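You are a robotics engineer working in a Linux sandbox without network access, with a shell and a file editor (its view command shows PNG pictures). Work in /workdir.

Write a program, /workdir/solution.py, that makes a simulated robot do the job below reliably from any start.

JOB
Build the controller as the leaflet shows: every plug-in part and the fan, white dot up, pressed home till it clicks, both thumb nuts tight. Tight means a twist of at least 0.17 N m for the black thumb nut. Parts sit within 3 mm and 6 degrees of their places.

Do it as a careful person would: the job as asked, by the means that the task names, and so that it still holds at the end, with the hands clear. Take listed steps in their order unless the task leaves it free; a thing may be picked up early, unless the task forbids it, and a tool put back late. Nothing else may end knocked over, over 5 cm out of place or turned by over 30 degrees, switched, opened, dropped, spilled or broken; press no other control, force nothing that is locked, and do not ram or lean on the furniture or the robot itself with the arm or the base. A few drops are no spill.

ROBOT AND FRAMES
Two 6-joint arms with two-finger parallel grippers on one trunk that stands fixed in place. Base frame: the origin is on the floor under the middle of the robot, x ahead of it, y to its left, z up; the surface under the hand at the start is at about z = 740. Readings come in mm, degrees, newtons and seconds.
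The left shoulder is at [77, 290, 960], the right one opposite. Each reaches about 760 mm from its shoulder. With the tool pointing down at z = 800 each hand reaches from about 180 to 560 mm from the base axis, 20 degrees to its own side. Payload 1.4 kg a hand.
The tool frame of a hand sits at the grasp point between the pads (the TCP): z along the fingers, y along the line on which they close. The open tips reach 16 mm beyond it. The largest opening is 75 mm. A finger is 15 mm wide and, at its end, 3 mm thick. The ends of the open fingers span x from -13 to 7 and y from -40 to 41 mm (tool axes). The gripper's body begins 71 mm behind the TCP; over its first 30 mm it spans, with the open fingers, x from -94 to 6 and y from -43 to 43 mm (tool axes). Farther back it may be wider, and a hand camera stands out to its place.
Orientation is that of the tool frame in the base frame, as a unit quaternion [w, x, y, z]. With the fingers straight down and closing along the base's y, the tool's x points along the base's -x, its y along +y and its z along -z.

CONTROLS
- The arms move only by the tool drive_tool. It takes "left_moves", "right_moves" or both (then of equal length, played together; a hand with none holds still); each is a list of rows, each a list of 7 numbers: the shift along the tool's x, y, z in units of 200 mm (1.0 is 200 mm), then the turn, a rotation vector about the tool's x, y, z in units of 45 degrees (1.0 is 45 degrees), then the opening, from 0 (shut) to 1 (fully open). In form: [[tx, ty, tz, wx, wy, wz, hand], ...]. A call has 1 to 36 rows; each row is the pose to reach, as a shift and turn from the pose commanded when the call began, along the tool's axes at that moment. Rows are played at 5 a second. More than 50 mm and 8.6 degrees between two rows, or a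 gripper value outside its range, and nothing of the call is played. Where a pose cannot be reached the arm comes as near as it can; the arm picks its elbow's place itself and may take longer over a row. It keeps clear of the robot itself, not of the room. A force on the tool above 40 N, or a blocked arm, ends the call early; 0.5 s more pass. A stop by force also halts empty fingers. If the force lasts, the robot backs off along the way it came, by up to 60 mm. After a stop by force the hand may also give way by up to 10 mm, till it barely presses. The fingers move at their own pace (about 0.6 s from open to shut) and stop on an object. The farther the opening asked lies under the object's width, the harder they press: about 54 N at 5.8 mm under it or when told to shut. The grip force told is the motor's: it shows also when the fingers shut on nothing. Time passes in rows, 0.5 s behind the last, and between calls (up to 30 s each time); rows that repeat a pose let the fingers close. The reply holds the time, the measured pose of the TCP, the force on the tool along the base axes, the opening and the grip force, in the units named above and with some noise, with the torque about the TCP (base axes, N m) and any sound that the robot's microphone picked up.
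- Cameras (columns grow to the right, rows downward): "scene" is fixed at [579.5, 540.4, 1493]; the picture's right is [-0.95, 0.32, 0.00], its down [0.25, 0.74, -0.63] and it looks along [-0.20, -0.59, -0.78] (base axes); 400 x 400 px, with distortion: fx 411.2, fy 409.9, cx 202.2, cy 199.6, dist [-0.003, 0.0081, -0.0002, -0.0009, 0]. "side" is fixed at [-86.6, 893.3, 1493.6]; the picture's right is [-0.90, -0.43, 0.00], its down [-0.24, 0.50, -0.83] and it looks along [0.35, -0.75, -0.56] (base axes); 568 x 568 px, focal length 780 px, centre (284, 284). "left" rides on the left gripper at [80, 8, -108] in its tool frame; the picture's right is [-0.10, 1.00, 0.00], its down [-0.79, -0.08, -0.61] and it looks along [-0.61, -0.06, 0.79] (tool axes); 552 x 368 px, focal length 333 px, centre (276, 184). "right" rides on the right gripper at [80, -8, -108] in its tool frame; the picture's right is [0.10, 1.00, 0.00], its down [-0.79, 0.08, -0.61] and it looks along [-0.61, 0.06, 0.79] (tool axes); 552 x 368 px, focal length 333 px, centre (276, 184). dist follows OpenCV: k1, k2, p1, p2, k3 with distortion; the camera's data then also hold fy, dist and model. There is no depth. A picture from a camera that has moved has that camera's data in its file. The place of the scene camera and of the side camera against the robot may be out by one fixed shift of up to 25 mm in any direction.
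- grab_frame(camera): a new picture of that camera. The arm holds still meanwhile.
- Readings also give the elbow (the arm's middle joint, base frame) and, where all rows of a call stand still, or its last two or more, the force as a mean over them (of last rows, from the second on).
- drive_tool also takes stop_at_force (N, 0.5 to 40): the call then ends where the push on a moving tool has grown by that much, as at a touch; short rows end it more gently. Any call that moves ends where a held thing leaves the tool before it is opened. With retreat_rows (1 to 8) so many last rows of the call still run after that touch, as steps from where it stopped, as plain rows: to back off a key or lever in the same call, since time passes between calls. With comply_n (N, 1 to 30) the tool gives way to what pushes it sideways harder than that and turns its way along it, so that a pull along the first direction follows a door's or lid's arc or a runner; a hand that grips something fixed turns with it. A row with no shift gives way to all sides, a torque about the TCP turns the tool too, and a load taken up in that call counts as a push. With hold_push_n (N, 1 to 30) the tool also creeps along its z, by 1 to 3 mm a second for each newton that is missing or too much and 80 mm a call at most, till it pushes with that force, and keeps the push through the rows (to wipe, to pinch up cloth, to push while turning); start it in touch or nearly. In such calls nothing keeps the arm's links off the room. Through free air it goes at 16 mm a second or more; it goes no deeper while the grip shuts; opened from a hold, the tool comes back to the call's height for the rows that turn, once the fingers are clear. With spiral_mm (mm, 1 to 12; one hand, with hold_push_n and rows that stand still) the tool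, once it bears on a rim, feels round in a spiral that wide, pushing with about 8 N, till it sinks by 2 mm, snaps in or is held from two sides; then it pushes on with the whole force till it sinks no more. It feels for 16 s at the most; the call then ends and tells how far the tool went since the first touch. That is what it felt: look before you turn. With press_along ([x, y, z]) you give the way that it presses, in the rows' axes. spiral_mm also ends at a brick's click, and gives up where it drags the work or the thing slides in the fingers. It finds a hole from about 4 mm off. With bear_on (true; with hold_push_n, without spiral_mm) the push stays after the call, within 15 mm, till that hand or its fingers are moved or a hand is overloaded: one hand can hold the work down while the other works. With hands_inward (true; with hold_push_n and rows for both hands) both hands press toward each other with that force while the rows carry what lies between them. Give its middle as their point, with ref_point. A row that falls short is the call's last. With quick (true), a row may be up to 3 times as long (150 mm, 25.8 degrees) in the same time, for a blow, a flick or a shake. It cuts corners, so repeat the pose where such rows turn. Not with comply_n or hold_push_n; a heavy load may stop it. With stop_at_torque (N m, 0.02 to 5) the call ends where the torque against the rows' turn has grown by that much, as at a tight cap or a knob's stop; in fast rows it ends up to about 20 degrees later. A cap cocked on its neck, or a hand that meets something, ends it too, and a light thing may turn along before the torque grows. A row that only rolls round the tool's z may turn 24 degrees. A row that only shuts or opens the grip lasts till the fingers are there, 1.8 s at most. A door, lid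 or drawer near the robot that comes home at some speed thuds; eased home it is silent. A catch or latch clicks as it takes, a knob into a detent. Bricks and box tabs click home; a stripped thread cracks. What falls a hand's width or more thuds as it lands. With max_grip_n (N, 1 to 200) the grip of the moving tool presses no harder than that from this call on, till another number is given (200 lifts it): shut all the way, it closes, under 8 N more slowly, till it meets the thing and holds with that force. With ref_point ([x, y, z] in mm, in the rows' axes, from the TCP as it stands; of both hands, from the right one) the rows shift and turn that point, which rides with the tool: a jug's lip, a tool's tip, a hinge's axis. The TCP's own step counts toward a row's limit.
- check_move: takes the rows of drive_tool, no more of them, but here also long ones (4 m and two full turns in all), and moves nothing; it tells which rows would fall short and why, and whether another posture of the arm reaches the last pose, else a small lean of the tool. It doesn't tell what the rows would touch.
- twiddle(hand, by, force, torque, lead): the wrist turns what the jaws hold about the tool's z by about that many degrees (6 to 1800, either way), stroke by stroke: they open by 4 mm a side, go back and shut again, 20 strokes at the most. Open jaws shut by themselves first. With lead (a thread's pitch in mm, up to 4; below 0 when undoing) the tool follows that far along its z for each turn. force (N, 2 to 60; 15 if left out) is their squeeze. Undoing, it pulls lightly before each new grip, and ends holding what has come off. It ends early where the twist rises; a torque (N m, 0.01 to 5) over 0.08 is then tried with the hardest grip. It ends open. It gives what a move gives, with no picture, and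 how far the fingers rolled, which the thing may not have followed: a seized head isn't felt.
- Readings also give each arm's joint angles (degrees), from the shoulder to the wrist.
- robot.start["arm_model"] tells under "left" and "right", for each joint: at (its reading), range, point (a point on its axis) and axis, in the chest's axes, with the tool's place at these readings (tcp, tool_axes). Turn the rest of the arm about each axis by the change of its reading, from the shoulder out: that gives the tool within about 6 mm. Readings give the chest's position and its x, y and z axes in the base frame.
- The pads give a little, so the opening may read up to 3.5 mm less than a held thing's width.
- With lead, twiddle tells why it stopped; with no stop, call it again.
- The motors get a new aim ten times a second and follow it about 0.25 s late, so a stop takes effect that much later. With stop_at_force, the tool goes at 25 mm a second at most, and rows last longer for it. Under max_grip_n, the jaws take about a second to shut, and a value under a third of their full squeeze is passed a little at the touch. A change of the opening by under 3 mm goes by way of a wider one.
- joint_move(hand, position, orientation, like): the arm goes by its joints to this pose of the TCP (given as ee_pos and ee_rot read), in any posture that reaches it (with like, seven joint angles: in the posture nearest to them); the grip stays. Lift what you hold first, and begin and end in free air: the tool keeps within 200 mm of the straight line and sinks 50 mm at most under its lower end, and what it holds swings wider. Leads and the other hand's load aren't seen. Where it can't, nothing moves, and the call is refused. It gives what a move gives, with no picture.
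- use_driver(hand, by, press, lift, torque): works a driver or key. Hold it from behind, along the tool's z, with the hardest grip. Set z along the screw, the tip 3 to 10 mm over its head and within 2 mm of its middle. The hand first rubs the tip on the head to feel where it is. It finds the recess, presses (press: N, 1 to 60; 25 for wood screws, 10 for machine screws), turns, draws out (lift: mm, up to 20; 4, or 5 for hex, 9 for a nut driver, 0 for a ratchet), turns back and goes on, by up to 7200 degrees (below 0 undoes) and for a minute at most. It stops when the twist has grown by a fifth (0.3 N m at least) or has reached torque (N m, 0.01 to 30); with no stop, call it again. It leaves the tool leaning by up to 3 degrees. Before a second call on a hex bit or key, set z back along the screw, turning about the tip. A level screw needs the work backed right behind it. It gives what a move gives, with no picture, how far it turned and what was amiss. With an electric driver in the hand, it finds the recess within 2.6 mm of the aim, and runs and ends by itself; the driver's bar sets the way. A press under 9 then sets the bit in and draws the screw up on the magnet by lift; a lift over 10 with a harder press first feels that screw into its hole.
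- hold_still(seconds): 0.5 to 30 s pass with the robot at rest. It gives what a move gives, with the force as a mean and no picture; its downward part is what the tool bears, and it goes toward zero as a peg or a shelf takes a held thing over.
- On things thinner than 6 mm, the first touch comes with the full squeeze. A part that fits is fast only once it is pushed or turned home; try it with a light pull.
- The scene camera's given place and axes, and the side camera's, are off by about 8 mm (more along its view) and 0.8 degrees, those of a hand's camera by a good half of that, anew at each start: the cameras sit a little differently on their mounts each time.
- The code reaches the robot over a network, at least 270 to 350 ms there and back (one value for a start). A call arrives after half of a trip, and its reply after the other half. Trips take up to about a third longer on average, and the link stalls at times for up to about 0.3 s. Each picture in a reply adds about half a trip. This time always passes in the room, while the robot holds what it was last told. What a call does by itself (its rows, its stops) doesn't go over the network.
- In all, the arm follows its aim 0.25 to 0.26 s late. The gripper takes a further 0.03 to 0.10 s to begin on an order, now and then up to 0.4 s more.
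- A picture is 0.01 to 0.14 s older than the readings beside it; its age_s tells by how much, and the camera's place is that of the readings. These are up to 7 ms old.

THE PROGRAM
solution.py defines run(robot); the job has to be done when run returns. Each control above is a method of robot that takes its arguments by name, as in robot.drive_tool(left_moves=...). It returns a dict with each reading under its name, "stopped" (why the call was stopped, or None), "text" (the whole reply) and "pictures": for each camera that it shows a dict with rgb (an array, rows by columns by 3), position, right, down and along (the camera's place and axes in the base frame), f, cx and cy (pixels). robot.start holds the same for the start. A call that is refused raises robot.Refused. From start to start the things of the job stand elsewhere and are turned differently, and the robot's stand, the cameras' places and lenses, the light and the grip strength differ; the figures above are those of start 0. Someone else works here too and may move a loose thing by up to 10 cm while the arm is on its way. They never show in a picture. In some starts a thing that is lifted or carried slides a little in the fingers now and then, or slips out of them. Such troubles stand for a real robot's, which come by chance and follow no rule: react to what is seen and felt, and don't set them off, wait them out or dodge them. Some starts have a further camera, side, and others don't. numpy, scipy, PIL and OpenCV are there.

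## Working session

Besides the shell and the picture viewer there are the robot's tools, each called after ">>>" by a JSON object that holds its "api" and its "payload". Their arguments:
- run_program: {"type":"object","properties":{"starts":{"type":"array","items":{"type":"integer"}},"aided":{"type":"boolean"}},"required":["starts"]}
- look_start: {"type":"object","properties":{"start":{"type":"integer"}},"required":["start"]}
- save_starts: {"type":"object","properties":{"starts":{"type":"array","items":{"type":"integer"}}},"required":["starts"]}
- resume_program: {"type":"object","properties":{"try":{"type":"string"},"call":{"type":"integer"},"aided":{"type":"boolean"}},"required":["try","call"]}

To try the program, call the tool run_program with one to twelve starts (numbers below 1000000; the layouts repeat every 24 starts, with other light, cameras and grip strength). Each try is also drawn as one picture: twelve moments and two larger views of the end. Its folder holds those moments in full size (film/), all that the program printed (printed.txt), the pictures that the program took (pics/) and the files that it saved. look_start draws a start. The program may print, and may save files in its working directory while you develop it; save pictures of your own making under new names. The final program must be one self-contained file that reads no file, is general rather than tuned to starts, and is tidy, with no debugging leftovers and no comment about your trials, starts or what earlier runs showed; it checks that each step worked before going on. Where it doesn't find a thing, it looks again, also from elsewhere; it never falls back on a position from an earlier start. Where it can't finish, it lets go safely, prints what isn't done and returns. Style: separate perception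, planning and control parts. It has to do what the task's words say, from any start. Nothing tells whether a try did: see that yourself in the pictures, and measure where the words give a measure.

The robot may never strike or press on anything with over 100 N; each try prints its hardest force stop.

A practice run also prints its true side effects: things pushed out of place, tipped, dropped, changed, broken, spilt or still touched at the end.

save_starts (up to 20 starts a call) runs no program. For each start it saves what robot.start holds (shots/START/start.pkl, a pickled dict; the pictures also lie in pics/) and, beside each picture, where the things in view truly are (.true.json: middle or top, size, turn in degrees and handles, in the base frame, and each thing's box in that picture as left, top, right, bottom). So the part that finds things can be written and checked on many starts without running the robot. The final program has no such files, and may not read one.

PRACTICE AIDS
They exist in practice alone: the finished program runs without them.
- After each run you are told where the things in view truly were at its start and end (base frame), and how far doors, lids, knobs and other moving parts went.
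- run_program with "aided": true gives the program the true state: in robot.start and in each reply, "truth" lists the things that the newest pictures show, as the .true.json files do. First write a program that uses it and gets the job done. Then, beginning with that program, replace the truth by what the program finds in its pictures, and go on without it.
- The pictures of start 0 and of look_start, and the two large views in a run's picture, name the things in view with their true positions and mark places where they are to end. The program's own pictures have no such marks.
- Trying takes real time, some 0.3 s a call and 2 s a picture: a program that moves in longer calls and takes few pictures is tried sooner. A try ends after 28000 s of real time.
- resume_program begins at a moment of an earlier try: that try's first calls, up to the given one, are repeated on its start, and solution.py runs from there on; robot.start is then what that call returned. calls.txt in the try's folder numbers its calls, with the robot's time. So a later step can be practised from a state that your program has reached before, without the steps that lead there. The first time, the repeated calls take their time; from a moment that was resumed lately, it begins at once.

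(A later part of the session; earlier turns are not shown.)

```bash
cd /workdir/dev; cat src/30_shapes.py src/40_edges.py
```

```text
# ======================================================================================================================
# The things and the hand
# ======================================================================================================================

OTHER, GREEN, BLACK, GREY, METAL, WHITE, YELLOW, ORANGE, RED, PURPLE, BLUE, HOLE, MIRROR = range(13)

TABLE_TOP, MAT_THICKNESS, REST_HEIGHT = 740.0, 9.0, 8.0
PLUGS = {'processor': (42, 8), 'driver': (8, 16), 'fuse': (14, 4.4), 'relay': (13, 9), 'terminal': (12, 8)}
# The sockets on the board, in the leaflet's order.
SOCKETS = [('processor', -44, 34.3), ('driver', -66, -32), ('driver', -30, -32), ('driver', 6, -32),
           ('fuse', 54, 2.1), ('relay', 52, 36.3), ('terminal', 44, -36), ('terminal', 80, -36)]
PLUG_HEIGHT, SOCKET_HEIGHT, FRAME_HEIGHT = 6.5, 7.0, 6.0
POSTS = [(92, 6), (-92, 6)]
BASE_THICKNESS, POST_TOP, STANDOFF = 6.8, 71.5, 9.2
BOARD_THICKNESS, BRIDGE_THICKNESS = 1.6, 3.0
SPACER_LENGTH, NUT_HEIGHT = 44.0, 14.0


def dot(x, y, diameter, z, stuff, facing=1):
    return rod(x, y, diameter, z, z + 0.02 * facing, stuff, 12 if diameter < 12 else 24)


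def board_solids():
    solids = [box(0, 0, 203.5, 111.6, -BOARD_THICKNESS, 0, GREEN), box(10, 10, 26, 26, 0, 20, MIRROR)]
    for kind, x, y in SOCKETS:
        solids += walls(x, y, PLUGS[kind][0] + 5.45, PLUGS[kind][1] + 5.45, 2.2, 0, SOCKET_HEIGHT, BLACK, 0.75)
    return solids + [dot(x, y, 6.9, 0, HOLE) for x, y in POSTS]


def base_solids():
    solids = [box(0, 0, 216, 126, -BASE_THICKNESS, 0, GREY), box(0, -60.25, 216.05, 5.95, -4.5, 0.8, YELLOW)]
    solids += [rod(x, y, 7.8, 0, STANDOFF, METAL, 6, 30) for x in (-88.2, 0, 88.2) for y in (-47.2, 47.2)]
    solids += [rod(x, y, 11.6, 0, STANDOFF, METAL, 6, 30) for x, y in POSTS]
    return solids + [rod(x, y, 5.9, STANDOFF, POST_TOP - 1, METAL, 12) for x, y in POSTS]


def bridge_solids():
    solids = [box(0, 0, 204, 50, -BRIDGE_THICKNESS, 0, WHITE), dot(0, 0, 33.8, 0, OTHER)]
    return solids + [dot(x, 0, 7, 0, HOLE) for x, _ in POSTS] + walls(0, 0, 46.5, 46.5, 2.8, 0, FRAME_HEIGHT, WHITE, 0.8)


def holder_solids():
    """The empty holders that are fixed on the mat."""
    places = [('fuse', -50, -60), ('terminal', 0, -60), ('terminal', 50, -60), ('driver', -50, 0), ('driver', 0, 0),
              ('driver', 50, 0), ('processor', -20, 55), ('relay', 55, 55)]
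    return [wall for kind, x, y in places
            for wall in walls(x, y, PLUGS[kind][0] + 17.5, PLUGS[kind][1] + 17.5, 8.25, 0, 6, BLACK, 0.75)]


def plug_in(kind, *solids):
    return [box(0, 0, *PLUGS[kind], 0, PLUG_HEIGHT, BLACK), *solids]


def bore(diameter, length):
    return [dot(0, 0, diameter, length, HOLE), dot(0, 0, diameter, 0, HOLE, -1)]


class Kind:
    """A sort of thing. It looks the same in `turns` turns about its z.

    Each of `holds` names a block that the fingers may pinch: (axes to close along, x, y, length, width, bottom, top)."""

    def __init__(self, name, solids, count=1, turns=1, holds=(), colour=None):
        self.name, self.shape, self.count, self.holds, self.colour = name, Shape(solids), count, holds, colour
        self.symmetries = np.array([pose(rz(360 * k / turns)) for k in range(turns)])
        self.round = turns > 4
        self.large = self.shape.radius > 60


KINDS = {kind.name: kind for kind in (
    Kind('holders', holder_solids()),
    Kind('base', base_solids()),
    Kind('board', board_solids(), holds=[('xy', 10, 10, 26, 26, 0, 20)]),
    Kind('bridge', bridge_solids(), turns=2, holds=[('x', 0, 0, 46.5, 30, 0, FRAME_HEIGHT), ('y', 0, 0, 24, 50, -BRIDGE_THICKNESS, 0)]),
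    Kind('processor', plug_in('processor', box(0, 0, 52, 22, PLUG_HEIGHT, 8.1, BLUE), box(6.5, 0, 30, 16, 8.1, 17.6, METAL),
                              box(-19.5, 0, 11.5, 11.5, 8.1, 17, METAL)),
         holds=[('y', 1, 0, 19, 16, 8.1, 17.6), ('y', 0, 0, 16, 22, PLUG_HEIGHT, 8.1), ('x', 0, 0, 52, 16, PLUG_HEIGHT, 8.1)], colour=BLUE),
    Kind('driver', plug_in('driver', box(0, 0, 16, 22, PLUG_HEIGHT, 8.1, PURPLE),
                           *[box(0, 4.2 * k, 13.7, 1.5, 8.1, 19.3, PURPLE) for k in range(-2, 3)]),
         3, 2, [('xy', 0, 0, 13.7, 18.3, 8.1, 19.3), ('xy', 0, 0, 16, 22, PLUG_HEIGHT, 8.1)], PURPLE),
    Kind('fuse', plug_in('fuse', box(0, 0, 19, 6, PLUG_HEIGHT, 19.6, RED)), 1, 2, [('xy', 0, 0, 19, 6, PLUG_HEIGHT, 19.6)], RED),
    Kind('relay', plug_in('relay', box(0, 0, 19, 15.5, PLUG_HEIGHT, 22, YELLOW)), 1, 2, [('xy', 0, 0, 19, 15.5, PLUG_HEIGHT, 22)], YELLOW),
    Kind('terminal', plug_in('terminal', box(0, 0, 16, 12.3, PLUG_HEIGHT, 21.6, ORANGE)),
         2, 2, [('xy', 0, 0, 16, 12.3, PLUG_HEIGHT, 21.6)], ORANGE),
    Kind('spacer', [rod(0, 0, 14, 0, SPACER_LENGTH, WHITE, 20), *bore(7, SPACER_LENGTH)],
         2, 24, [('y', 0, 0, 2, 14, 20, SPACER_LENGTH)], WHITE),
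    Kind('nut', [rod(0, 0, 24.5, 4, NUT_HEIGHT, BLACK, 12, 15), rod(0, 0, 14, 0, 4, BLACK, 12, 15), *bore(6.4, NUT_HEIGHT)],
         2, 24, [('y', 0, 0, 4, 23.7, 4, NUT_HEIGHT)], BLACK),
    Kind('fan', [box(0, 0, 40, 40, 0, 20, BLACK), dot(0, 0, 17, 20, WHITE)], 1, 4, [('y', 0, 0, 24, 40, 0, 20)], BLACK))}

# The mat with its two pegs, in the frame of the holders.
MAT = Shape([box(236, -36, 638, 278, -MAT_THICKNESS, 0, OTHER)] + [rod(x, -127, 6, 0, 13, OTHER, 6) for x in (-35, 25)])

# Sections through a finger, from its tip: z, x from and to, y from and to (counted from half the opening).
FINGER = ((16, -4.5, 6.5, 0.15, 2.8), (-11.2, -28.1, 7.2, 0.5, 7.4), (-47, -74, 8.2, 1.7, 21.8), (-53, -96, 8.2, 1.7, 25),
          (-67, -98, 8.2, 1.7, 25))


def finger_solids(opening, play=0.0, sections=FINGER):
    """Both fingers, with the room that they sweep when each opens by `play` more."""
    solids = []
    for s in (1, -1):
        rings = [[(x, s * (opening / 2 + y), z) for x, y in ((x0, y0), (x1, y0), (x1, y1 + play), (x0, y1 + play))]
                 for z, x0, x1, y0, y1 in sections]
        solids += [Solid(a, b, BLACK) for a, b in zip(rings, rings[1:])]
    return solids


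@functools.lru_cache(None)
def hand_shape(opening, play=0.0):
    """Fingers, gripper body, wrist, and the camera with its bracket."""
    camera = [(91, -99.5), (106, -118.5), (84, -136), (69, -116.5)]
    return Shape(finger_solids(opening, play) + [box(-44, 0, 104, 100, -101, -60, BLACK), rod(-44, 0, 70, -200, -101, BLACK, 8),
                                                 Solid(*[[(x, y, z) for x, z in camera] for y in (-23, 23)], BLACK),
                                                 box(30, 0, 80, 24, -128, -116, BLACK)])


# ======================================================================================================================
# Perception: fitting shapes to the edges in pictures
# ======================================================================================================================

HUES = {GREEN: (-0.65, 1, -0.35), YELLOW: (0.6, 0.4, -1), ORANGE: (1, -0.3, -0.7), RED: (1, -0.6, -0.4),
        PURPLE: (0.45, -1, 0.55), BLUE: (-0.6, -0.4, 1)}
LIGHTNESS = {BLACK: 0, HOLE: 0, GREY: 1, OTHER: 2, WHITE: 3}


def contrast_table():
    """For the stuffs inside and outside of an edge: the colour direction in which the inside exceeds the outside.

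    A row of zeros stands for an edge of unknown sign."""
    table = np.zeros((MIRROR + 1, MIRROR + 1, 3))
    for inside, outside in itertools.permutations(range(MIRROR), 2):
        if inside in HUES or outside in HUES:
            table[inside, outside] = unit(np.subtract(HUES.get(inside, (0, 0, 0)), HUES.get(outside, (0, 0, 0))))
        elif inside in LIGHTNESS and outside in LIGHTNESS:
            table[inside, outside] = np.sign(LIGHTNESS[inside] - LIGHTNESS[outside]) / 3
    return table


CONTRAST = contrast_table()


def sample(image, pixels):
    pixels = np.asarray(pixels, np.float32)
    grid = pixels.reshape(len(pixels), -1, 2)
    found = cv2.remap(image, grid[..., 0], grid[..., 1], cv2.INTER_LINEAR, borderMode=cv2.BORDER_REPLICATE)
    return found.reshape(pixels.shape[:-1] + image.shape[2:])


class Picture:
    """One picture of a hand's camera. `free` is 1 where it shows the room and not the hand."""

    def __init__(self, data):
        self.rgb = np.asarray(data['rgb'], np.float32)
        self.smooth = cv2.GaussianBlur(self.rgb, (0, 0), 0.6)
        self.f = float(data['f'])
        self.centre = np.array([data['cx'], data['cy']]) - 0.5
        self.height, self.width = self.rgb.shape[:2]
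        self.free = np.ones((self.height, self.width), np.float32)
        u, _, v = np.linalg.svd(np.array([data['right'], data['down'], data['along']], float).T)
        self.camera = pose(u @ v, data['position'])

    def silhouette(self, shape, X, grow=0):
        mask = np.zeros((self.height, self.width), np.uint8)
        for solid in shape.solids:
            corners = apply(X, solid.corners)
            if corners[:, 2].max() > 20:
                hull = cv2.convexHull(np.round(np.clip(self.project(corners), -4000, 4000) * 8).astype(np.int32))
                cv2.fillConvexPoly(mask, hull, 1, shift=3)
        return cv2.dilate(mask, np.ones((2 * grow + 1,) * 2, np.uint8)) > 0

    def cover(self, shape, X, grow=2):
        self.free[self.silhouette(shape, X, grow)] = 0

    def project(self, points):
        points = np.asarray(points)
        return points[..., :2] / np.maximum(points[..., 2:], 1.0) * self.f + self.centre

    def rays(self, pixels):
        pixels = np.asarray(pixels, float)
        return np.concatenate([(pixels - self.centre) / self.f, np.ones(pixels.shape[:-1] + (1,))], -1)

    def shows(self, pixels, border=2):
        pixels = np.asarray(pixels)
        inside = (pixels > border).all(-1) & (pixels < [self.width - 1 - border, self.height - 1 - border]).all(-1)
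        return inside & (sample(self.free, pixels) > 0.99) if len(pixels) else inside


class Outline:
    """Points on those edges of a shape that a picture should show if the shape is at X in the camera's frame.

    `others` are (shape, pose in the camera's frame) of things that may hide it or lie behind it."""

    def __init__(self, picture, shape, X, others=(), spacing=3.0, creases=False, margin=1.6):
        self.picture = picture
        eye = inv(X)[:3, 3]
        facing = shape.planes[:, :3] @ eye > shape.planes[:, 3]
        a, b, f, g = shape.edges.T
        crease = facing[f] & facing[g] & ((shape.planes[f, :3] * shape.planes[g, :3]).sum(1) < 0.3) & creases
        corners = apply(X, shape.corners)
        pixels = picture.project(corners)
        chosen = np.flatnonzero(((facing[f] != facing[g]) | crease) & (corners[a, 2] > 30) & (corners[b, 2] > 30))
        lengths = np.minimum(np.linalg.norm(pixels[a[chosen]] - pixels[b[chosen]], axis=1), 900)
        counts = np.diff(np.round(np.r_[0, np.cumsum(lengths)] / spacing)).astype(int)
        edge = np.repeat(chosen, counts)
        share = (np.arange(len(edge)) - np.repeat(np.cumsum(counts) - counts, counts) + 0.5) / np.repeat(counts, counts)
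        points = shape.corners[a[edge]] + share[:, None] * (shape.corners[b[edge]] - shape.corners[a[edge]])
        at = picture.project(apply(X, points))
        seen = picture.shows(at)
        edge, share, points, at = edge[seen], share[seen], points[seen], at[seen]
        normal = unit(pixels[b[edge]] - pixels[a[edge]])[:, ::-1] * [1, -1]
        depth = apply(X, points)[:, 2]
        owner = shape.edge_owner[edge]

        def hit(offset):
            rays = picture.rays(at + offset * normal)
            solid, reach = shape.cast(eye, rays @ X[:3, :3])
            stuff = shape.stuff[solid]
            for other, Y in others:
                solid_2, reach_2 = other.cast(inv(Y)[:3, 3], rays @ Y[:3, :3])
                nearer = reach_2 < reach
                solid, stuff = np.where(nearer, -2, solid), np.where(nearer, other.stuff[solid_2], stuff)
                reach = np.minimum(reach, reach_2)
            return solid, stuff, reach

        (solid_m, stuff_m, reach_m), (solid_p, stuff_p, reach_p) = hit(-0.1), hit(0.1)
        own_m = (solid_m == owner) & (np.abs(reach_m - depth) < 1.5)
        own_p = (solid_p == owner) & (np.abs(reach_p - depth) < 1.5)
        good = np.where(crease[edge], own_m & own_p, (own_m | own_p) & (stuff_m != stuff_p))
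        good &= (hit(-margin)[1] == stuff_m) & (hit(margin)[1] == stuff_p)
        good &= (stuff_m != MIRROR) & (stuff_p != MIRROR)
        flip = own_p & ~own_m
        self.edge, self.share, self.points = edge[good], share[good], points[good]
        self.along = unit(shape.corners[b[edge]] - shape.corners[a[edge]])[good] * np.where(flip, -1, 1)[good, None]
        self.inside, self.outside = np.where(flip, stuff_p, stuff_m)[good], np.where(flip, stuff_m, stuff_p)[good]

    def locate(self, X):
        """The points in the camera's frame, their pixels, and the outward normals in the picture."""
        points = apply(X, self.points)
        at = self.picture.project(points)
        ahead = self.picture.project(points + self.along @ X[:3, :3].T)
        return points, at, unit(ahead - at)[:, ::-1] * [1, -1]

    def response(self, drop):
        """How well each point's fall of colour across its edge (points along the first axis) suits the stuffs there."""
        direction = CONTRAST[self.inside, self.outside][:, None]
        return np.where(direction.any(2), (drop * direction).sum(2), np.linalg.norm(drop, axis=2) / np.sqrt(3))

    def slide(self, X, prior):
        """The pose, within the prior, that shifts the outline as a whole best onto edges."""
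        _, at, normal = self.locate(X)
        middle = self.points.mean(0)
        ray = apply(X, middle)
        J = np.c_[np.eye(2), -ray[:2] / ray[2]] * (self.picture.f / ray[2]) @ X[:3, :3] @ np.c_[np.eye(3), -skew(middle) * RAD]
        doubt = J @ prior @ J.T + np.eye(2) * 0.1
        steps = np.arange(-32, 33) * 1.5
        shifts = np.stack(np.meshgrid(steps, steps), -1).reshape(-1, 2)
        distance = (shifts @ np.linalg.inv(doubt) * shifts).sum(1)
        shifts, distance = shifts[distance < 12], distance[distance < 12]
        pixels, across = at[:, None] + shifts, 1.5 * normal[:, None]
        drop = sample(self.picture.smooth, pixels - across) - sample(self.picture.smooth, pixels + across)
        score = (np.clip(self.response(drop), -5, 25) * self.picture.shows(pixels)).mean(0) * (1 - 0.02 * distance)
        return X @ untwist(prior @ J.T @ np.linalg.solve(doubt, shifts[score.argmax()]))

    def search(self, X, reach):
        """Looks for each point's edge within `reach` pixels; keeps where it was found and how far it is to be trusted."""
        _, at, normal = self.locate(X)
        if not len(at):
            self.found, self.normal, self.trust = at, normal, np.zeros(0)
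            return
        steps = np.arange(-reach - 1.5, reach + 1.51, 0.5)
        line = at[:, None] + steps[None, :, None] * normal[:, None]
        side = (normal[:, ::-1] * [1, -1])[:, None] * 0.8
        profile = (sample(self.picture.smooth, line - side) + sample(self.picture.smooth, line + side)) / 2
        response = self.response(profile[:, :-4] - profile[:, 4:])
        middle, offsets = response[:, 1:-1], steps[3:-3]
        peaks = (middle >= response[:, :-2]) & (middle > response[:, 2:]) & self.picture.shows(line[:, 3:-3])
        strength = np.where(peaks, np.maximum(middle, 0), 0)
        k = (np.sqrt(strength) * np.exp(-0.5 * (offsets / reach) ** 2)).argmax(1)
        rows = np.arange(len(k))
        before, peak, after = response[rows, k], response[rows, k + 1], response[rows, k + 2]
        fine = np.clip(0.25 * (before - after) / np.minimum(before - 2 * peak + after, -1e-6), -0.5, 0.5)
        self.found, self.normal = at + (offsets[k] + fine)[:, None] * normal, normal
        self.trust = np.clip((strength[rows, k] - 3) / 12, 0, 1)

    def misfit(self, X):
        """Each point's distance from its edge in pixels, and its change with a twist of the shape in its own frame."""
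        points = apply(X, self.points)
        error = ((self.picture.project(points) - self.found) * self.normal).sum(1)
        pull = np.c_[self.normal, -(self.normal * points[:, :2]).sum(1) / points[:, 2]] * (self.picture.f / points[:, 2:])
        pull = pull @ X[:3, :3]
        return error, np.c_[pull, np.cross(self.points, pull) * RAD]

    def equations(self, X, scale):
        """Robust normal equations for that twist. They allow that blur moves all edges a little inward or outward."""
        error, J = self.misfit(X)
        J = np.c_[J, np.ones(len(J)), -error]
        weight = self.trust / (1 + (error / scale) ** 2) ** 2 / max(scale, 1.0) ** 2
        N = (J * weight[:, None]).T @ J
        N = N - np.outer(N[6], N[6]) / (N[6, 6] + 1 / 0.3 ** 2)
        return N[:6, :6], N[:6, 7]

    def support(self, X, tolerance=0.8):
        """The share of the points that lie on an edge."""
        if not len(self.points):
            return 0.0
        return float(np.mean(np.minimum(3 * self.trust, 1) * np.exp(-0.5 * (self.misfit(X)[0] / tolerance) ** 2)))


class Fit:
    """Refines the pose X of a shape in the camera's frame. `prior` is the covariance of X's twist in its own frame.

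    Keeps the pose, its `twist` from X, the `information` that the picture gives about it, and the outline's `support`."""

    def __init__(self, picture, shape, X, prior, others=(), slide=True):
        start, stiffness = X, np.linalg.inv(prior)
        spacing = 3.5 if shape.radius > 60 else 2.0
        self.information, self.support = np.zeros((6, 6)), 0.0
        outline = Outline(picture, shape, X, others, 2 * spacing)
        if len(outline.points) > 5:
            X = outline.slide(X, prior) if slide else X
            turning = np.sqrt(np.trace(prior[3:, 3:])) * RAD * shape.radius * picture.f / max(X[2, 3], 80)
            for reach in [r for r in (12, 8, 5) if r < 2 + 1.5 * turning] + [3, 2, 2]:
                outline = Outline(picture, shape, X, others, spacing)
                outline.search(X, reach)
                for scale in (reach, reach / 2, reach / 3):
                    self.information, pull = outline.equations(X, scale)
                    X = X @ untwist(np.linalg.solve(self.information + stiffness, pull - stiffness @ twist(inv(start) @ X)))
            self.support = outline.support(X)
        self.pose, self.twist, self.outline = X, twist(inv(start) @ X), outline
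        self.surprise = self.twist @ stiffness @ self.twist
        self.seen = len(outline.points) * spacing

    def good(self, support=0.5):
        return self.seen > 30 and self.support > support and self.surprise < 40


def locate_camera(picture, hand, opening):
    """The camera's pose in the tool frame, from the outline of the open fingers in its own picture."""
    fingers, nominal = Shape(finger_solids(opening, sections=FINGER[:3])), inv(camera_mount(hand))
    picture.free[int(0.64 * picture.height):] = 0
    outline = Outline(picture, fingers, nominal, spacing=4, margin=0.5)
    points, _, normal = outline.locate(nominal)
    shifts = np.array(list(itertools.product(np.arange(-13, 13.1), np.arange(-10.5, 10.6, 0.7), np.arange(-13, 13.1))))
    pixels = picture.project(points + (shifts @ nominal[:3, :3].T)[:, None])
    grey = np.log(cv2.GaussianBlur(picture.rgb.mean(2), (0, 0), 1) + 20)
    rise = np.clip(sample(grey, pixels + 2 * normal) - sample(grey, pixels - 2 * normal), -0.1, 0.35)
    best = shifts[(rise * np.where(outline.points[:, 2] > 5, 2, 1)).sum(1).argmax()]
    fit = Fit(picture, fingers, nominal @ shift(*best), spread(3, 3, 3, 0.2, 0.2, 0.2), slide=False)
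    return inv(fit.pose), fit.support
```

```bash
cd /workdir/dev; cat src/50_world.py src/60_planning.py
```

```text
# ======================================================================================================================
# Perception: what is known of the arms and the things
# ======================================================================================================================

class Thing:
    """A thing lies free, rides in a `hand` (at `grip` in the tool frame) or is built onto a `parent` (at `seat`)."""

    def __init__(self, kind, T):
        self.kind, self.shape, self.pose = kind, kind.shape, T
        self.rows = self.hand = self.grip = self.grip_doubt = self.parent = self.seat = None
        self.confirmed = False
        self.failures = []

    @property
    def middle(self):
        return apply(self.pose, self.shape.middle)


class World:
    """One Kalman filter over the errors of both arms and the poses of the things."""

    MEASURING_FLOOR = spread(0.15, 0.15, 0.2, 0.05, 0.05, 0.03)

    def __init__(self):
        self.arms = {hand: ArmModel(hand) for hand in HANDS}
        n = len(ArmModel.SIGMAS)
        self.arm_rows = {hand: np.arange(n) + k * n for k, hand in enumerate(HANDS)}
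        self.cov = np.diag(np.tile(ArmModel.SIGMAS, 2) ** 2)
        self.last_joints = {hand: SQUARE_POSTURE for hand in HANDS}
        self.things, self.fixtures, self.table_points = [], [], np.zeros((0, 2))

    def of_kind(self, name):
        return [thing for thing in self.things if thing.kind.name == name]

    def load_of(self, hand):
        return next((thing for thing in self.things if thing.hand == hand), None)

    def one(self, name):
        return next(iter(self.of_kind(name)), None)

    def obstacles(self, without=()):
        things = [(thing.shape, thing.pose) for thing in self.things if not thing.hand and thing not in without]
        return things + self.fixtures + [(MAT, holders.pose) for holders in self.of_kind('holders')]

    def inside_mat(self, points):
        """How far each point lies inside the mat's edge."""
        local, edge = apply(inv(self.one('holders').pose), points)[..., :2], MAT.solids[0].corners[:, :2]
        return np.minimum(local - edge.min(0), edge.max(0) - local).min(-1)

    def ground(self, x, y):
        return TABLE_TOP + MAT_THICKNESS * (self.inside_mat([x, y, TABLE_TOP]) > 0)

    def put(self, thing, T, doubt):
        """Takes a thing to lie free at T, whatever was known of it."""
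        if thing.rows is None:
            thing.rows = np.arange(6) + len(self.cov)
            self.cov = np.pad(self.cov, (0, 6))
        if thing not in self.things:
            self.things.append(thing)
        thing.pose, thing.hand, thing.parent, thing.confirmed = T, None, None, False
        self.cov[thing.rows] = self.cov[:, thing.rows] = 0
        self.loosen(thing, doubt)
        return thing

    def loosen(self, thing, doubt):
        self.cov[np.ix_(thing.rows, thing.rows)] += doubt

    def attach(self, thing, parent, seat):
        thing.hand, thing.parent, thing.seat, thing.pose = None, parent, seat, parent.pose @ seat

    def correct(self, change):
        for hand, arm in self.arms.items():
            arm.errors += change[self.arm_rows[hand]]
        for thing in self.things:
            thing.pose = thing.pose @ untwist(change[thing.rows])
        for thing in self.things:
            if thing.parent:
                thing.pose = thing.parent.pose @ thing.seat

    def note_move(self, hand, joints):
        """The passing errors of an arm fade as its posture changes, and each joint that moves may take up its play."""
        moved, self.last_joints[hand] = np.abs(joints - self.last_joints[hand]), joints
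        rows, kept = self.arm_rows[hand][ArmModel.PASSING], np.exp(-np.linalg.norm(moved) / 70)
        self.arms[hand].errors[ArmModel.PASSING] *= kept
        self.cov[rows] *= kept
        self.cov[:, rows] *= kept
        self.cov[rows, rows] += (1 - kept ** 2) * ArmModel.SIGMAS[ArmModel.PASSING] ** 2 + (0.02 + 0.05 * np.minimum(moved, 1)) ** 2

    def camera(self, picture):
        arm = self.arms[picture.hand]
        return arm.true_pose(picture.joints) @ arm.eye

    def around(self, picture, camera, thing, T):
        """The other things that overlap this one in the picture."""
        def bearing(shape, P):
            ray = apply(inv(camera) @ P, shape.middle)
            return unit(ray), np.arcsin(min(shape.radius / np.linalg.norm(ray), 1)) / RAD
        ray, size = bearing(thing.shape, T)
        others = [(other, *bearing(other.shape, other.pose)) for other in self.things if other is not thing and not other.hand]
        return [(other.shape, inv(camera) @ other.pose) for other, ray_2, size_2 in others if angle_between(ray, ray_2) < size + size_2]

    def measure(self, picture, thing, extra_doubt=None):
        """Fits a free thing to the picture and, if that works, corrects all that is known. Returns the fit."""
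        arm, camera = self.arms[picture.hand], self.camera(picture)
        J = np.zeros((6, len(self.cov)))
        J[:, thing.rows] = np.eye(6)
        J[:, self.arm_rows[picture.hand]] = -adjoint(inv(thing.pose) @ camera @ inv(arm.eye)) @ arm.jacobian(picture.joints)
        doubt = J @ self.cov @ J.T + (0 if extra_doubt is None else extra_doubt)
        prior = doubt + self.MEASURING_FLOOR
        fit = Fit(picture, thing.shape, inv(camera) @ thing.pose, prior, self.around(picture, camera, thing, thing.pose))
        if fit.good():
            if extra_doubt is not None:
                self.loosen(thing, extra_doubt)
            gain = self.cov @ J.T @ np.linalg.inv(prior)
            self.correct(gain @ fit.twist)
            self.cov -= gain @ (prior - np.linalg.inv(np.linalg.inv(prior) + fit.information)) @ gain.T
            self.cov = (self.cov + self.cov.T) / 2
        return fit

    def measure_load(self, picture, thing, fingers):
        """Fits a held thing, which may have slid in the fingers."""
        to_camera = inv(self.arms[picture.hand].eye)
        for slip in (spread(0.3, 0.1, 0.3, 0.2, 0.7, 0.2, frame=thing.grip), spread(5, 0.5, 5, 2, 12, 2, frame=thing.grip)):
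            prior = thing.grip_doubt + slip
            fit = Fit(picture, thing.shape, to_camera @ thing.grip, prior, [(fingers, to_camera)])
            if fit.good() and fit.surprise < 16:
                break
        if fit.good():
            thing.grip, thing.grip_doubt = inv(to_camera) @ fit.pose, np.linalg.inv(np.linalg.inv(prior) + fit.information)
        return fit

    def observe(self, picture):
        """Takes in a picture. Marks which of the things in view it confirms, and returns their fits."""
        hand, fits = picture.hand, {}
        to_camera, load = inv(self.arms[hand].eye), self.load_of(hand)
        fingers = Shape(finger_solids(picture.opening))
        self.note_move(hand, picture.joints)
        picture.free[int(picture.project(apply(to_camera, [-88, 0, -53]))[1]):] = 0
        if load:
            fits[load] = self.measure_load(picture, load, fingers)
            picture.cover(load.shape, to_camera @ load.grip)
        picture.cover(fingers, to_camera)
        for thing in sorted(self.things, key=lambda t: self.nearness(picture, t), reverse=True):
            if not thing.hand and not thing.parent and self.nearness(picture, thing) > 0:
                fit = self.measure(picture, thing)
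                if fit.seen > 30 and not fit.good() and thing.kind.name != 'holders':
                    fit = self.measure(picture, thing, spread(5, 5, 0.2, 0.2, 0.2, 3 if thing.kind.large else 10, frame=thing.pose))
                fits[thing] = fit
        for thing, fit in fits.items():
            thing.confirmed = fit.good()
        picture.camera = self.camera(picture)
        return fits

    def nearness(self, picture, thing):
        """How large a thing shows in the picture; 0 if too little of it is there to be of use."""
        points = apply(inv(self.camera(picture)) @ thing.pose, thing.shape.points)
        share = np.mean(picture.shows(picture.project(points)) & (points[:, 2] > 40))
        size = thing.shape.radius * picture.f / max(points[:, 2].mean(), 40)
        return share * size if share > (0.25 if thing.kind.large else 0.7) and size > 12 else 0.0


# ======================================================================================================================
# Planning
# ======================================================================================================================

HOVER = 40.0
FINGER_PLAY = 4.0


def clearance(shape, poses, obstacles, enough=15.0):
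    """How far a shape at each of the poses stays from the table and the obstacles, as far as that is under `enough`."""
    least = np.minimum(apply_each(poses, shape.corners)[..., 2].min(1) - TABLE_TOP, enough)
    backward = np.linalg.inv(poses)
    for other, T in obstacles:
        near = shape.distance(apply_each(backward, apply(T, [other.middle])))[:, 0] < other.radius + enough
        near &= least > -5
        if near.any():
            least[near] = np.minimum.reduce([least[near], other.distance(apply_each(inv(T) @ poses[near], shape.corners)).min(1),
                                             shape.distance(apply_each(backward[near] @ T, other.points)).min(1)])
    return least


def raised(tools, height):
    """Tool poses drawn back upward, in the plane of the fingers."""
    closing = tools[..., :3, 1]
    above = tools.copy()
    above[..., :3, 3] += unit(UP - closing * closing[..., 2:]) * height
    return above


class Grasps:
    """The ways to pinch a kind of thing: the tool's `poses` in the thing's frame, the `widths`, and how poor each is."""

    def __init__(self, kind):
        found = []
        for axes, x, y, length, width, bottom, top in kind.holds:
            middle, size = np.array([x, y, (bottom + top) / 2]), np.array([length, width, top - bottom])
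            for axis, sign in itertools.product(axes, (1, -1) if len(kind.symmetries) == 1 else (1,)):
                found += self.round_block(kind.shape, middle, size, sign * np.eye(3)['xy'.index(axis)])
        self.poses, self.widths, self.flaws = (np.array(column) for column in zip(*found))

    @staticmethod
    def round_block(shape, middle, size, closing):
        width, face_size = abs(closing @ size), size * (1 - np.abs(closing))
        cells = (np.arange(24) + 0.5) / 24 - 0.5
        face = middle + np.array([[u, u, v] for u in cells for v in cells]) * face_size
        cell_area = face_size[:2].sum() * face_size[2] / len(face)
        poses, flaws = [], []
        for pitch in range(-180, 180, 5):
            R = np.array([np.cross(closing, -UP), closing, -UP]).T @ ry(pitch)
            x, _, z = (face @ R).T
            for depth, aside in itertools.product((4.5, 7, 10, 14), (0, -3, 3)):
                behind = z.min() + depth - z
                across = x - x[behind > 0].mean() - aside
                padded = (behind > 1) & (across < 5.5) & (across > -3.5 - 0.85 * behind)
                if padded.sum() * cell_area > 7:
                    poses.append(pose(R, R @ [x[behind > 0].mean() + aside, middle @ closing, z.min() + depth - 16]))
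                    lever = np.linalg.norm((face[padded].mean(0) - middle)[:2])
                    flaws.append(3 / np.sqrt(padded.sum() * cell_area / 4) + 0.015 * lever ** 2 + 0.01 * aside ** 2)
        poses, fingers = np.array(poses), hand_shape(width + 0.6)
        free = np.minimum(fingers.distance(apply_each(np.linalg.inv(poses), shape.points)).min(1),
                          shape.distance(apply_each(poses, fingers.corners)).min(1)) > 0.2
        return [(T, width, flaw) for T, flaw, ok in zip(poses, flaws, free) if ok]


grasps_of = functools.lru_cache(None)(Grasps)


class Stop:
    """A pose at which a thing is taken up or set down, with the cost of doing so by each hand with each grasp."""

    def __init__(self, world, thing, T, rise=HOVER):
        self.world, self.thing, self.pose, self.checked = world, thing, T, False
        self.grasps = grasps = grasps_of(thing.kind)
        self.turned = T @ thing.kind.symmetries
        self.tools = self.turned[:, None] @ grasps.poses
        self.costs = np.full((len(HANDS),) + self.tools.shape[:2], np.inf)
        downward, sideways = -self.tools[..., 2, 2], np.abs(self.tools[..., 2, 1])
        usable = (downward > 0.4) & (sideways < 0.75)
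        tools = self.tools[usable]
        for k, hand in enumerate(HANDS):
            arm = world.arms[hand]
            posture = np.maximum(strain(arm.joints_for(tools)), strain(arm.joints_for(raised(tools, rise))))
            self.costs[k][usable] = 1.5 * posture + 2 * (1 - downward[usable])
        self.add_crowding([])

    def add_crowding(self, obstacles):
        for width in np.unique(self.grasps.widths):
            which = np.isfinite(self.costs).any(0) & (self.grasps.widths == width)
            if which.any():
                room = clearance(hand_shape(width, FINGER_PLAY), self.tools[which], obstacles, 8)
                self.costs[:, which] += np.where(room > -2.5, np.exp(-room / 1.5) * (3 if obstacles else 0.01), np.inf)

    def check(self):
        """Adds the cost of coming close to the things around."""
        self.add_crowding(self.world.obstacles([self.thing]))
        self.checked = True
        return self

    def avoid(self, failures):
        """Makes grasps dearer that are like those that have failed here."""
        for hand, tool in failures:
            alike = (self.tools[..., :3, :3] * tool[:3, :3]).sum((-1, -2)) > 1 + 2 * np.cos(20 * RAD)
            self.costs[HANDS.index(hand)] += 1.5 * (alike & (np.linalg.norm(self.tools[..., :3, 3] - tool[:3, 3], axis=-1) < 30))
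        return self

    def best(self):
        return self.costs.min(1)

    def turn(self, k, grasp):
        """The thing's own symmetry under which this hand has this grasp best."""
        return self.thing.kind.symmetries[self.costs[k, :, grasp].argmin()]


class Transfer:
    """One carry: the hand takes the thing at thing.pose @ take @ grasp and brings it to target @ leave @ grasp."""

    def __init__(self, start, end, k, grasp, final):
        self.thing, self.hand, self.final, self.target = start.thing, HANDS[k], final, end.pose
        self.grasp, self.width = start.grasps.poses[grasp], start.grasps.widths[grasp]
        self.take, self.leave = start.turn(k, grasp), end.turn(k, grasp)


def resting(shape, R, x, y, ground):
    """The pose of a shape that is turned by R, with its middle over (x, y) and its lowest corner on the ground."""
    middle = R @ shape.middle
    return pose(R, (x - middle[0], y - middle[1], ground - (shape.corners @ R[2]).min()))


class Planner:
    REGRASP_COST = 3.0

    def __init__(self, world):
        self.world = world

    def transfer(self, thing, goal, rise, upright=False):
        """The first carry on the cheapest way to the goal, which may lead over free spots; None if there is no way."""
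        start = Stop(self.world, thing, thing.pose).avoid(thing.failures).check()
        end = Stop(self.world, thing, goal, rise).avoid(thing.failures).check()
        grasps = start.grasps
        if upright:
            end.costs[..., (grasps.poses[:, 2, 2] > -0.999) | (np.linalg.norm(grasps.poses[:, :2, 3], axis=1) > 1)] = np.inf
        taking, finishing = start.best() + grasps.flaws, end.best() + grasps.flaws
        stops = [] if (taking + finishing).min() < self.REGRASP_COST + 2 else self.way_stations(thing)
        while True:
            costs = np.array([stop.best() for stop in stops]).reshape((-1,) + taking.shape)
            onward = [finishing]
            for _ in range(3 if stops else 0):
                rest = (costs + grasps.flaws + onward[-1]).min((1, 2)) + self.REGRASP_COST
                onward.append((costs + rest[:, None, None]).min(0))
            totals = [(taking + cost).min() for cost in onward]
            if not np.isfinite(min(totals)):
                return None
            way, here = [], taking
            for level in range(int(np.argmin(totals)), -1, -1):
                k, grasp = np.unravel_index((here + onward[level]).argmin(), here.shape)
                if level == 0:
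                    way.append((end, k, grasp))
                else:
                    index = (costs[:, k, grasp] + (costs + grasps.flaws + onward[level - 1]).min((1, 2))).argmin()
                    way.append((stops[index], k, grasp))
                    here = costs[index] + grasps.flaws
            unchecked = {stop for stop, _, _ in way if not stop.checked}
            if not unchecked:
                return Transfer(start, *way[0], final=len(way) == 1)
            for stop in unchecked:
                stop.check()

    def way_stations(self, thing):
        """Ways to set a thing down for a new grip: upright, and on its side if it stands on its head."""
        rests = [np.eye(3)] + ([rx(90), ry(90)] if thing.pose[2, 2] < -0.5 else [])
        yaws = [0] if thing.kind.round else range(0, 360, 30)
        return [Stop(self.world, thing, resting(thing.shape, rz(yaw) @ R, *spot))
                for spot in self.free_spots(thing) for R in rests for yaw in yaws
                if R[2, 2] < 0.5 or yaw < 360 / len(thing.kind.symmetries)]

    def free_spots(self, thing, count=7):
        """Spots (x, y, ground) with room around them, some way apart, between the things that are known to lie on the table."""
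        world, radius = self.world, np.linalg.norm(thing.shape.high[:2])
        known = np.vstack([apply(other.pose, other.shape.corners)[:, :2] for other in world.things] + [world.table_points])
        hull = cv2.convexHull(known.astype(np.float32))
        grid = [p for p in itertools.product(range(220, 560, 10), range(-400, 401, 10)) if cv2.pointPolygonTest(hull, p, True) > 10]
        spots = np.array([(x, y, world.ground(x, y)) for x, y in grid])
        room = np.minimum(np.abs(world.inside_mat(spots)) + 25, 60)
        for shape, T in world.obstacles([thing]):
            points = apply(T, shape.points)
            if points[:, 2].max() > TABLE_TOP + MAT_THICKNESS + 1:
                outline = cv2.convexHull(points[:, :2].astype(np.float32))
                room = np.minimum(room, [-cv2.pointPolygonTest(outline, (x, y), True) for x, y, _ in spots])
        far = np.max([np.linalg.norm(spots[:, :2] - SHOULDER[hand][:2], axis=1) for hand in HANDS], 0)
        merit = np.where(room > radius + 20, room - 0.1 * np.maximum(far - 450, 0), -np.inf)
        chosen = []
        while len(chosen) < count and np.isfinite(merit.max()):
            chosen.append(spots[merit.argmax()])
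            merit[np.linalg.norm(spots - chosen[-1], axis=1) < 70] = -np.inf
        return chosen

    def viewpoint(self, target, distance, hands=HANDS, earlier=(), prefer=None):
        """A hand and tool pose that show the target above the fingertips, from another side than the `earlier` cameras."""
        world, choices = self.world, []
        obstacles = world.obstacles()
        turns = np.array([pose(rz(yaw) @ rx(roll) @ ry(pitch) @ DOWN)
                          for yaw in range(-180, 180, 20) for pitch in range(-50, 31, 10) for roll in (-20, 0, 20)])
        for hand in hands:
            arm = world.arms[hand]
            ray = arm.eye[:3, :3] @ unit([0, -0.27, 1])
            tools = turns.copy()
            tools[:, :3, 3] = target - turns[:, :3, :3] @ (arm.eye[:3, 3] + distance * ray)
            sight = turns[:, :3, :3] @ ray
            cost = strain(arm.joints_for(tools)) + ((np.arccos(-sight[:, 2]) / RAD - 28) / 22) ** 2 + 0.5 * (hand != prefer)
            for camera in earlier:
                cost += 2 * np.exp(-(np.arccos(np.clip(sight @ unit(target - camera[:3, 3]), -1, 1)) / RAD / 28) ** 2)
            some = [k for k in np.argsort(cost)[:40] if np.isfinite(cost[k])]
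            if some:
                room = clearance(hand_shape(FULL_OPENING / 2, FULL_OPENING / 4), tools[some], obstacles, 25)
                line = target - sight[some, None] * np.arange(20, distance, 4)[:, None]
                hidden = np.min([np.full(len(some), 9.0)] + [shape.distance(apply(inv(T), line)).min(1) for shape, T in obstacles], 0) < 5
                choices += [(cost[k] + 1.5 * h + 3 * (r < 24), hand, tools[k]) for k, r, h in zip(some, room, hidden) if r > 12]
        return min(choices, key=lambda choice: choice[0])[1:] if choices else (None, None)

    def route(self, hand, start, end, opening):
        """Postures from start to end, close enough together for the robot, that arch over whatever is in the way."""
        arm, load, obstacles = self.world.arms[hand], self.world.load_of(hand), self.world.obstacles()
        best = None
        for lean, fold in ((0, 0), (4, 0), (8, 0), (13, 0), (19, 4), (26, 10), (34, 20)):
            def posture(share):
                joints = start + share * (end - start)
                arch = np.sin(np.pi * share) ** 0.6 if 0 < share < 1 else 0.0
                joints = joints + arch * np.array([0, -lean, fold, lean - fold, 0, 0])
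                return np.clip(joints, np.minimum(JOINT_LOW, np.minimum(start, end)), np.maximum(JOINT_HIGH, np.maximum(start, end)))
            fine = np.array([posture(share) for share in np.linspace(0, 1, 61)])
            tools = np.array([arm.true_pose(joints) for joints in fine])
            room = clearance(hand_shape(round(opening), 3), tools, obstacles, 25)
            if load:
                room = np.minimum(room, clearance(load.shape, tools @ load.grip, obstacles, 25))
            from_start, to_end = (np.linalg.norm(tools[:, :3, 3] - tools[k, :3, 3], axis=1) for k in (0, -1))
            wanted = np.minimum(22, np.minimum(room[0] - 2 + 0.2 * from_start, room[-1] - 2 + 0.2 * to_end))
            lack = (wanted - room).max()
            if best is None or lack < best[0]:
                best = lack, fine, tools
            if lack <= 0:
                break
        _, fine, tools = best
        steps = [twist(inv(a) @ b) for a, b in zip(tools, tools[1:])]
        progress = np.cumsum([0] + [max(np.linalg.norm(s[:3]) / 38, np.linalg.norm(s[3:]) / 7.5, 1e-6) for s in steps])
        marks = np.linspace(0, progress[-1], int(progress[-1]) + 2)[1:]
        return np.array([np.interp(marks, progress, column) for column in fine.T]).T
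```

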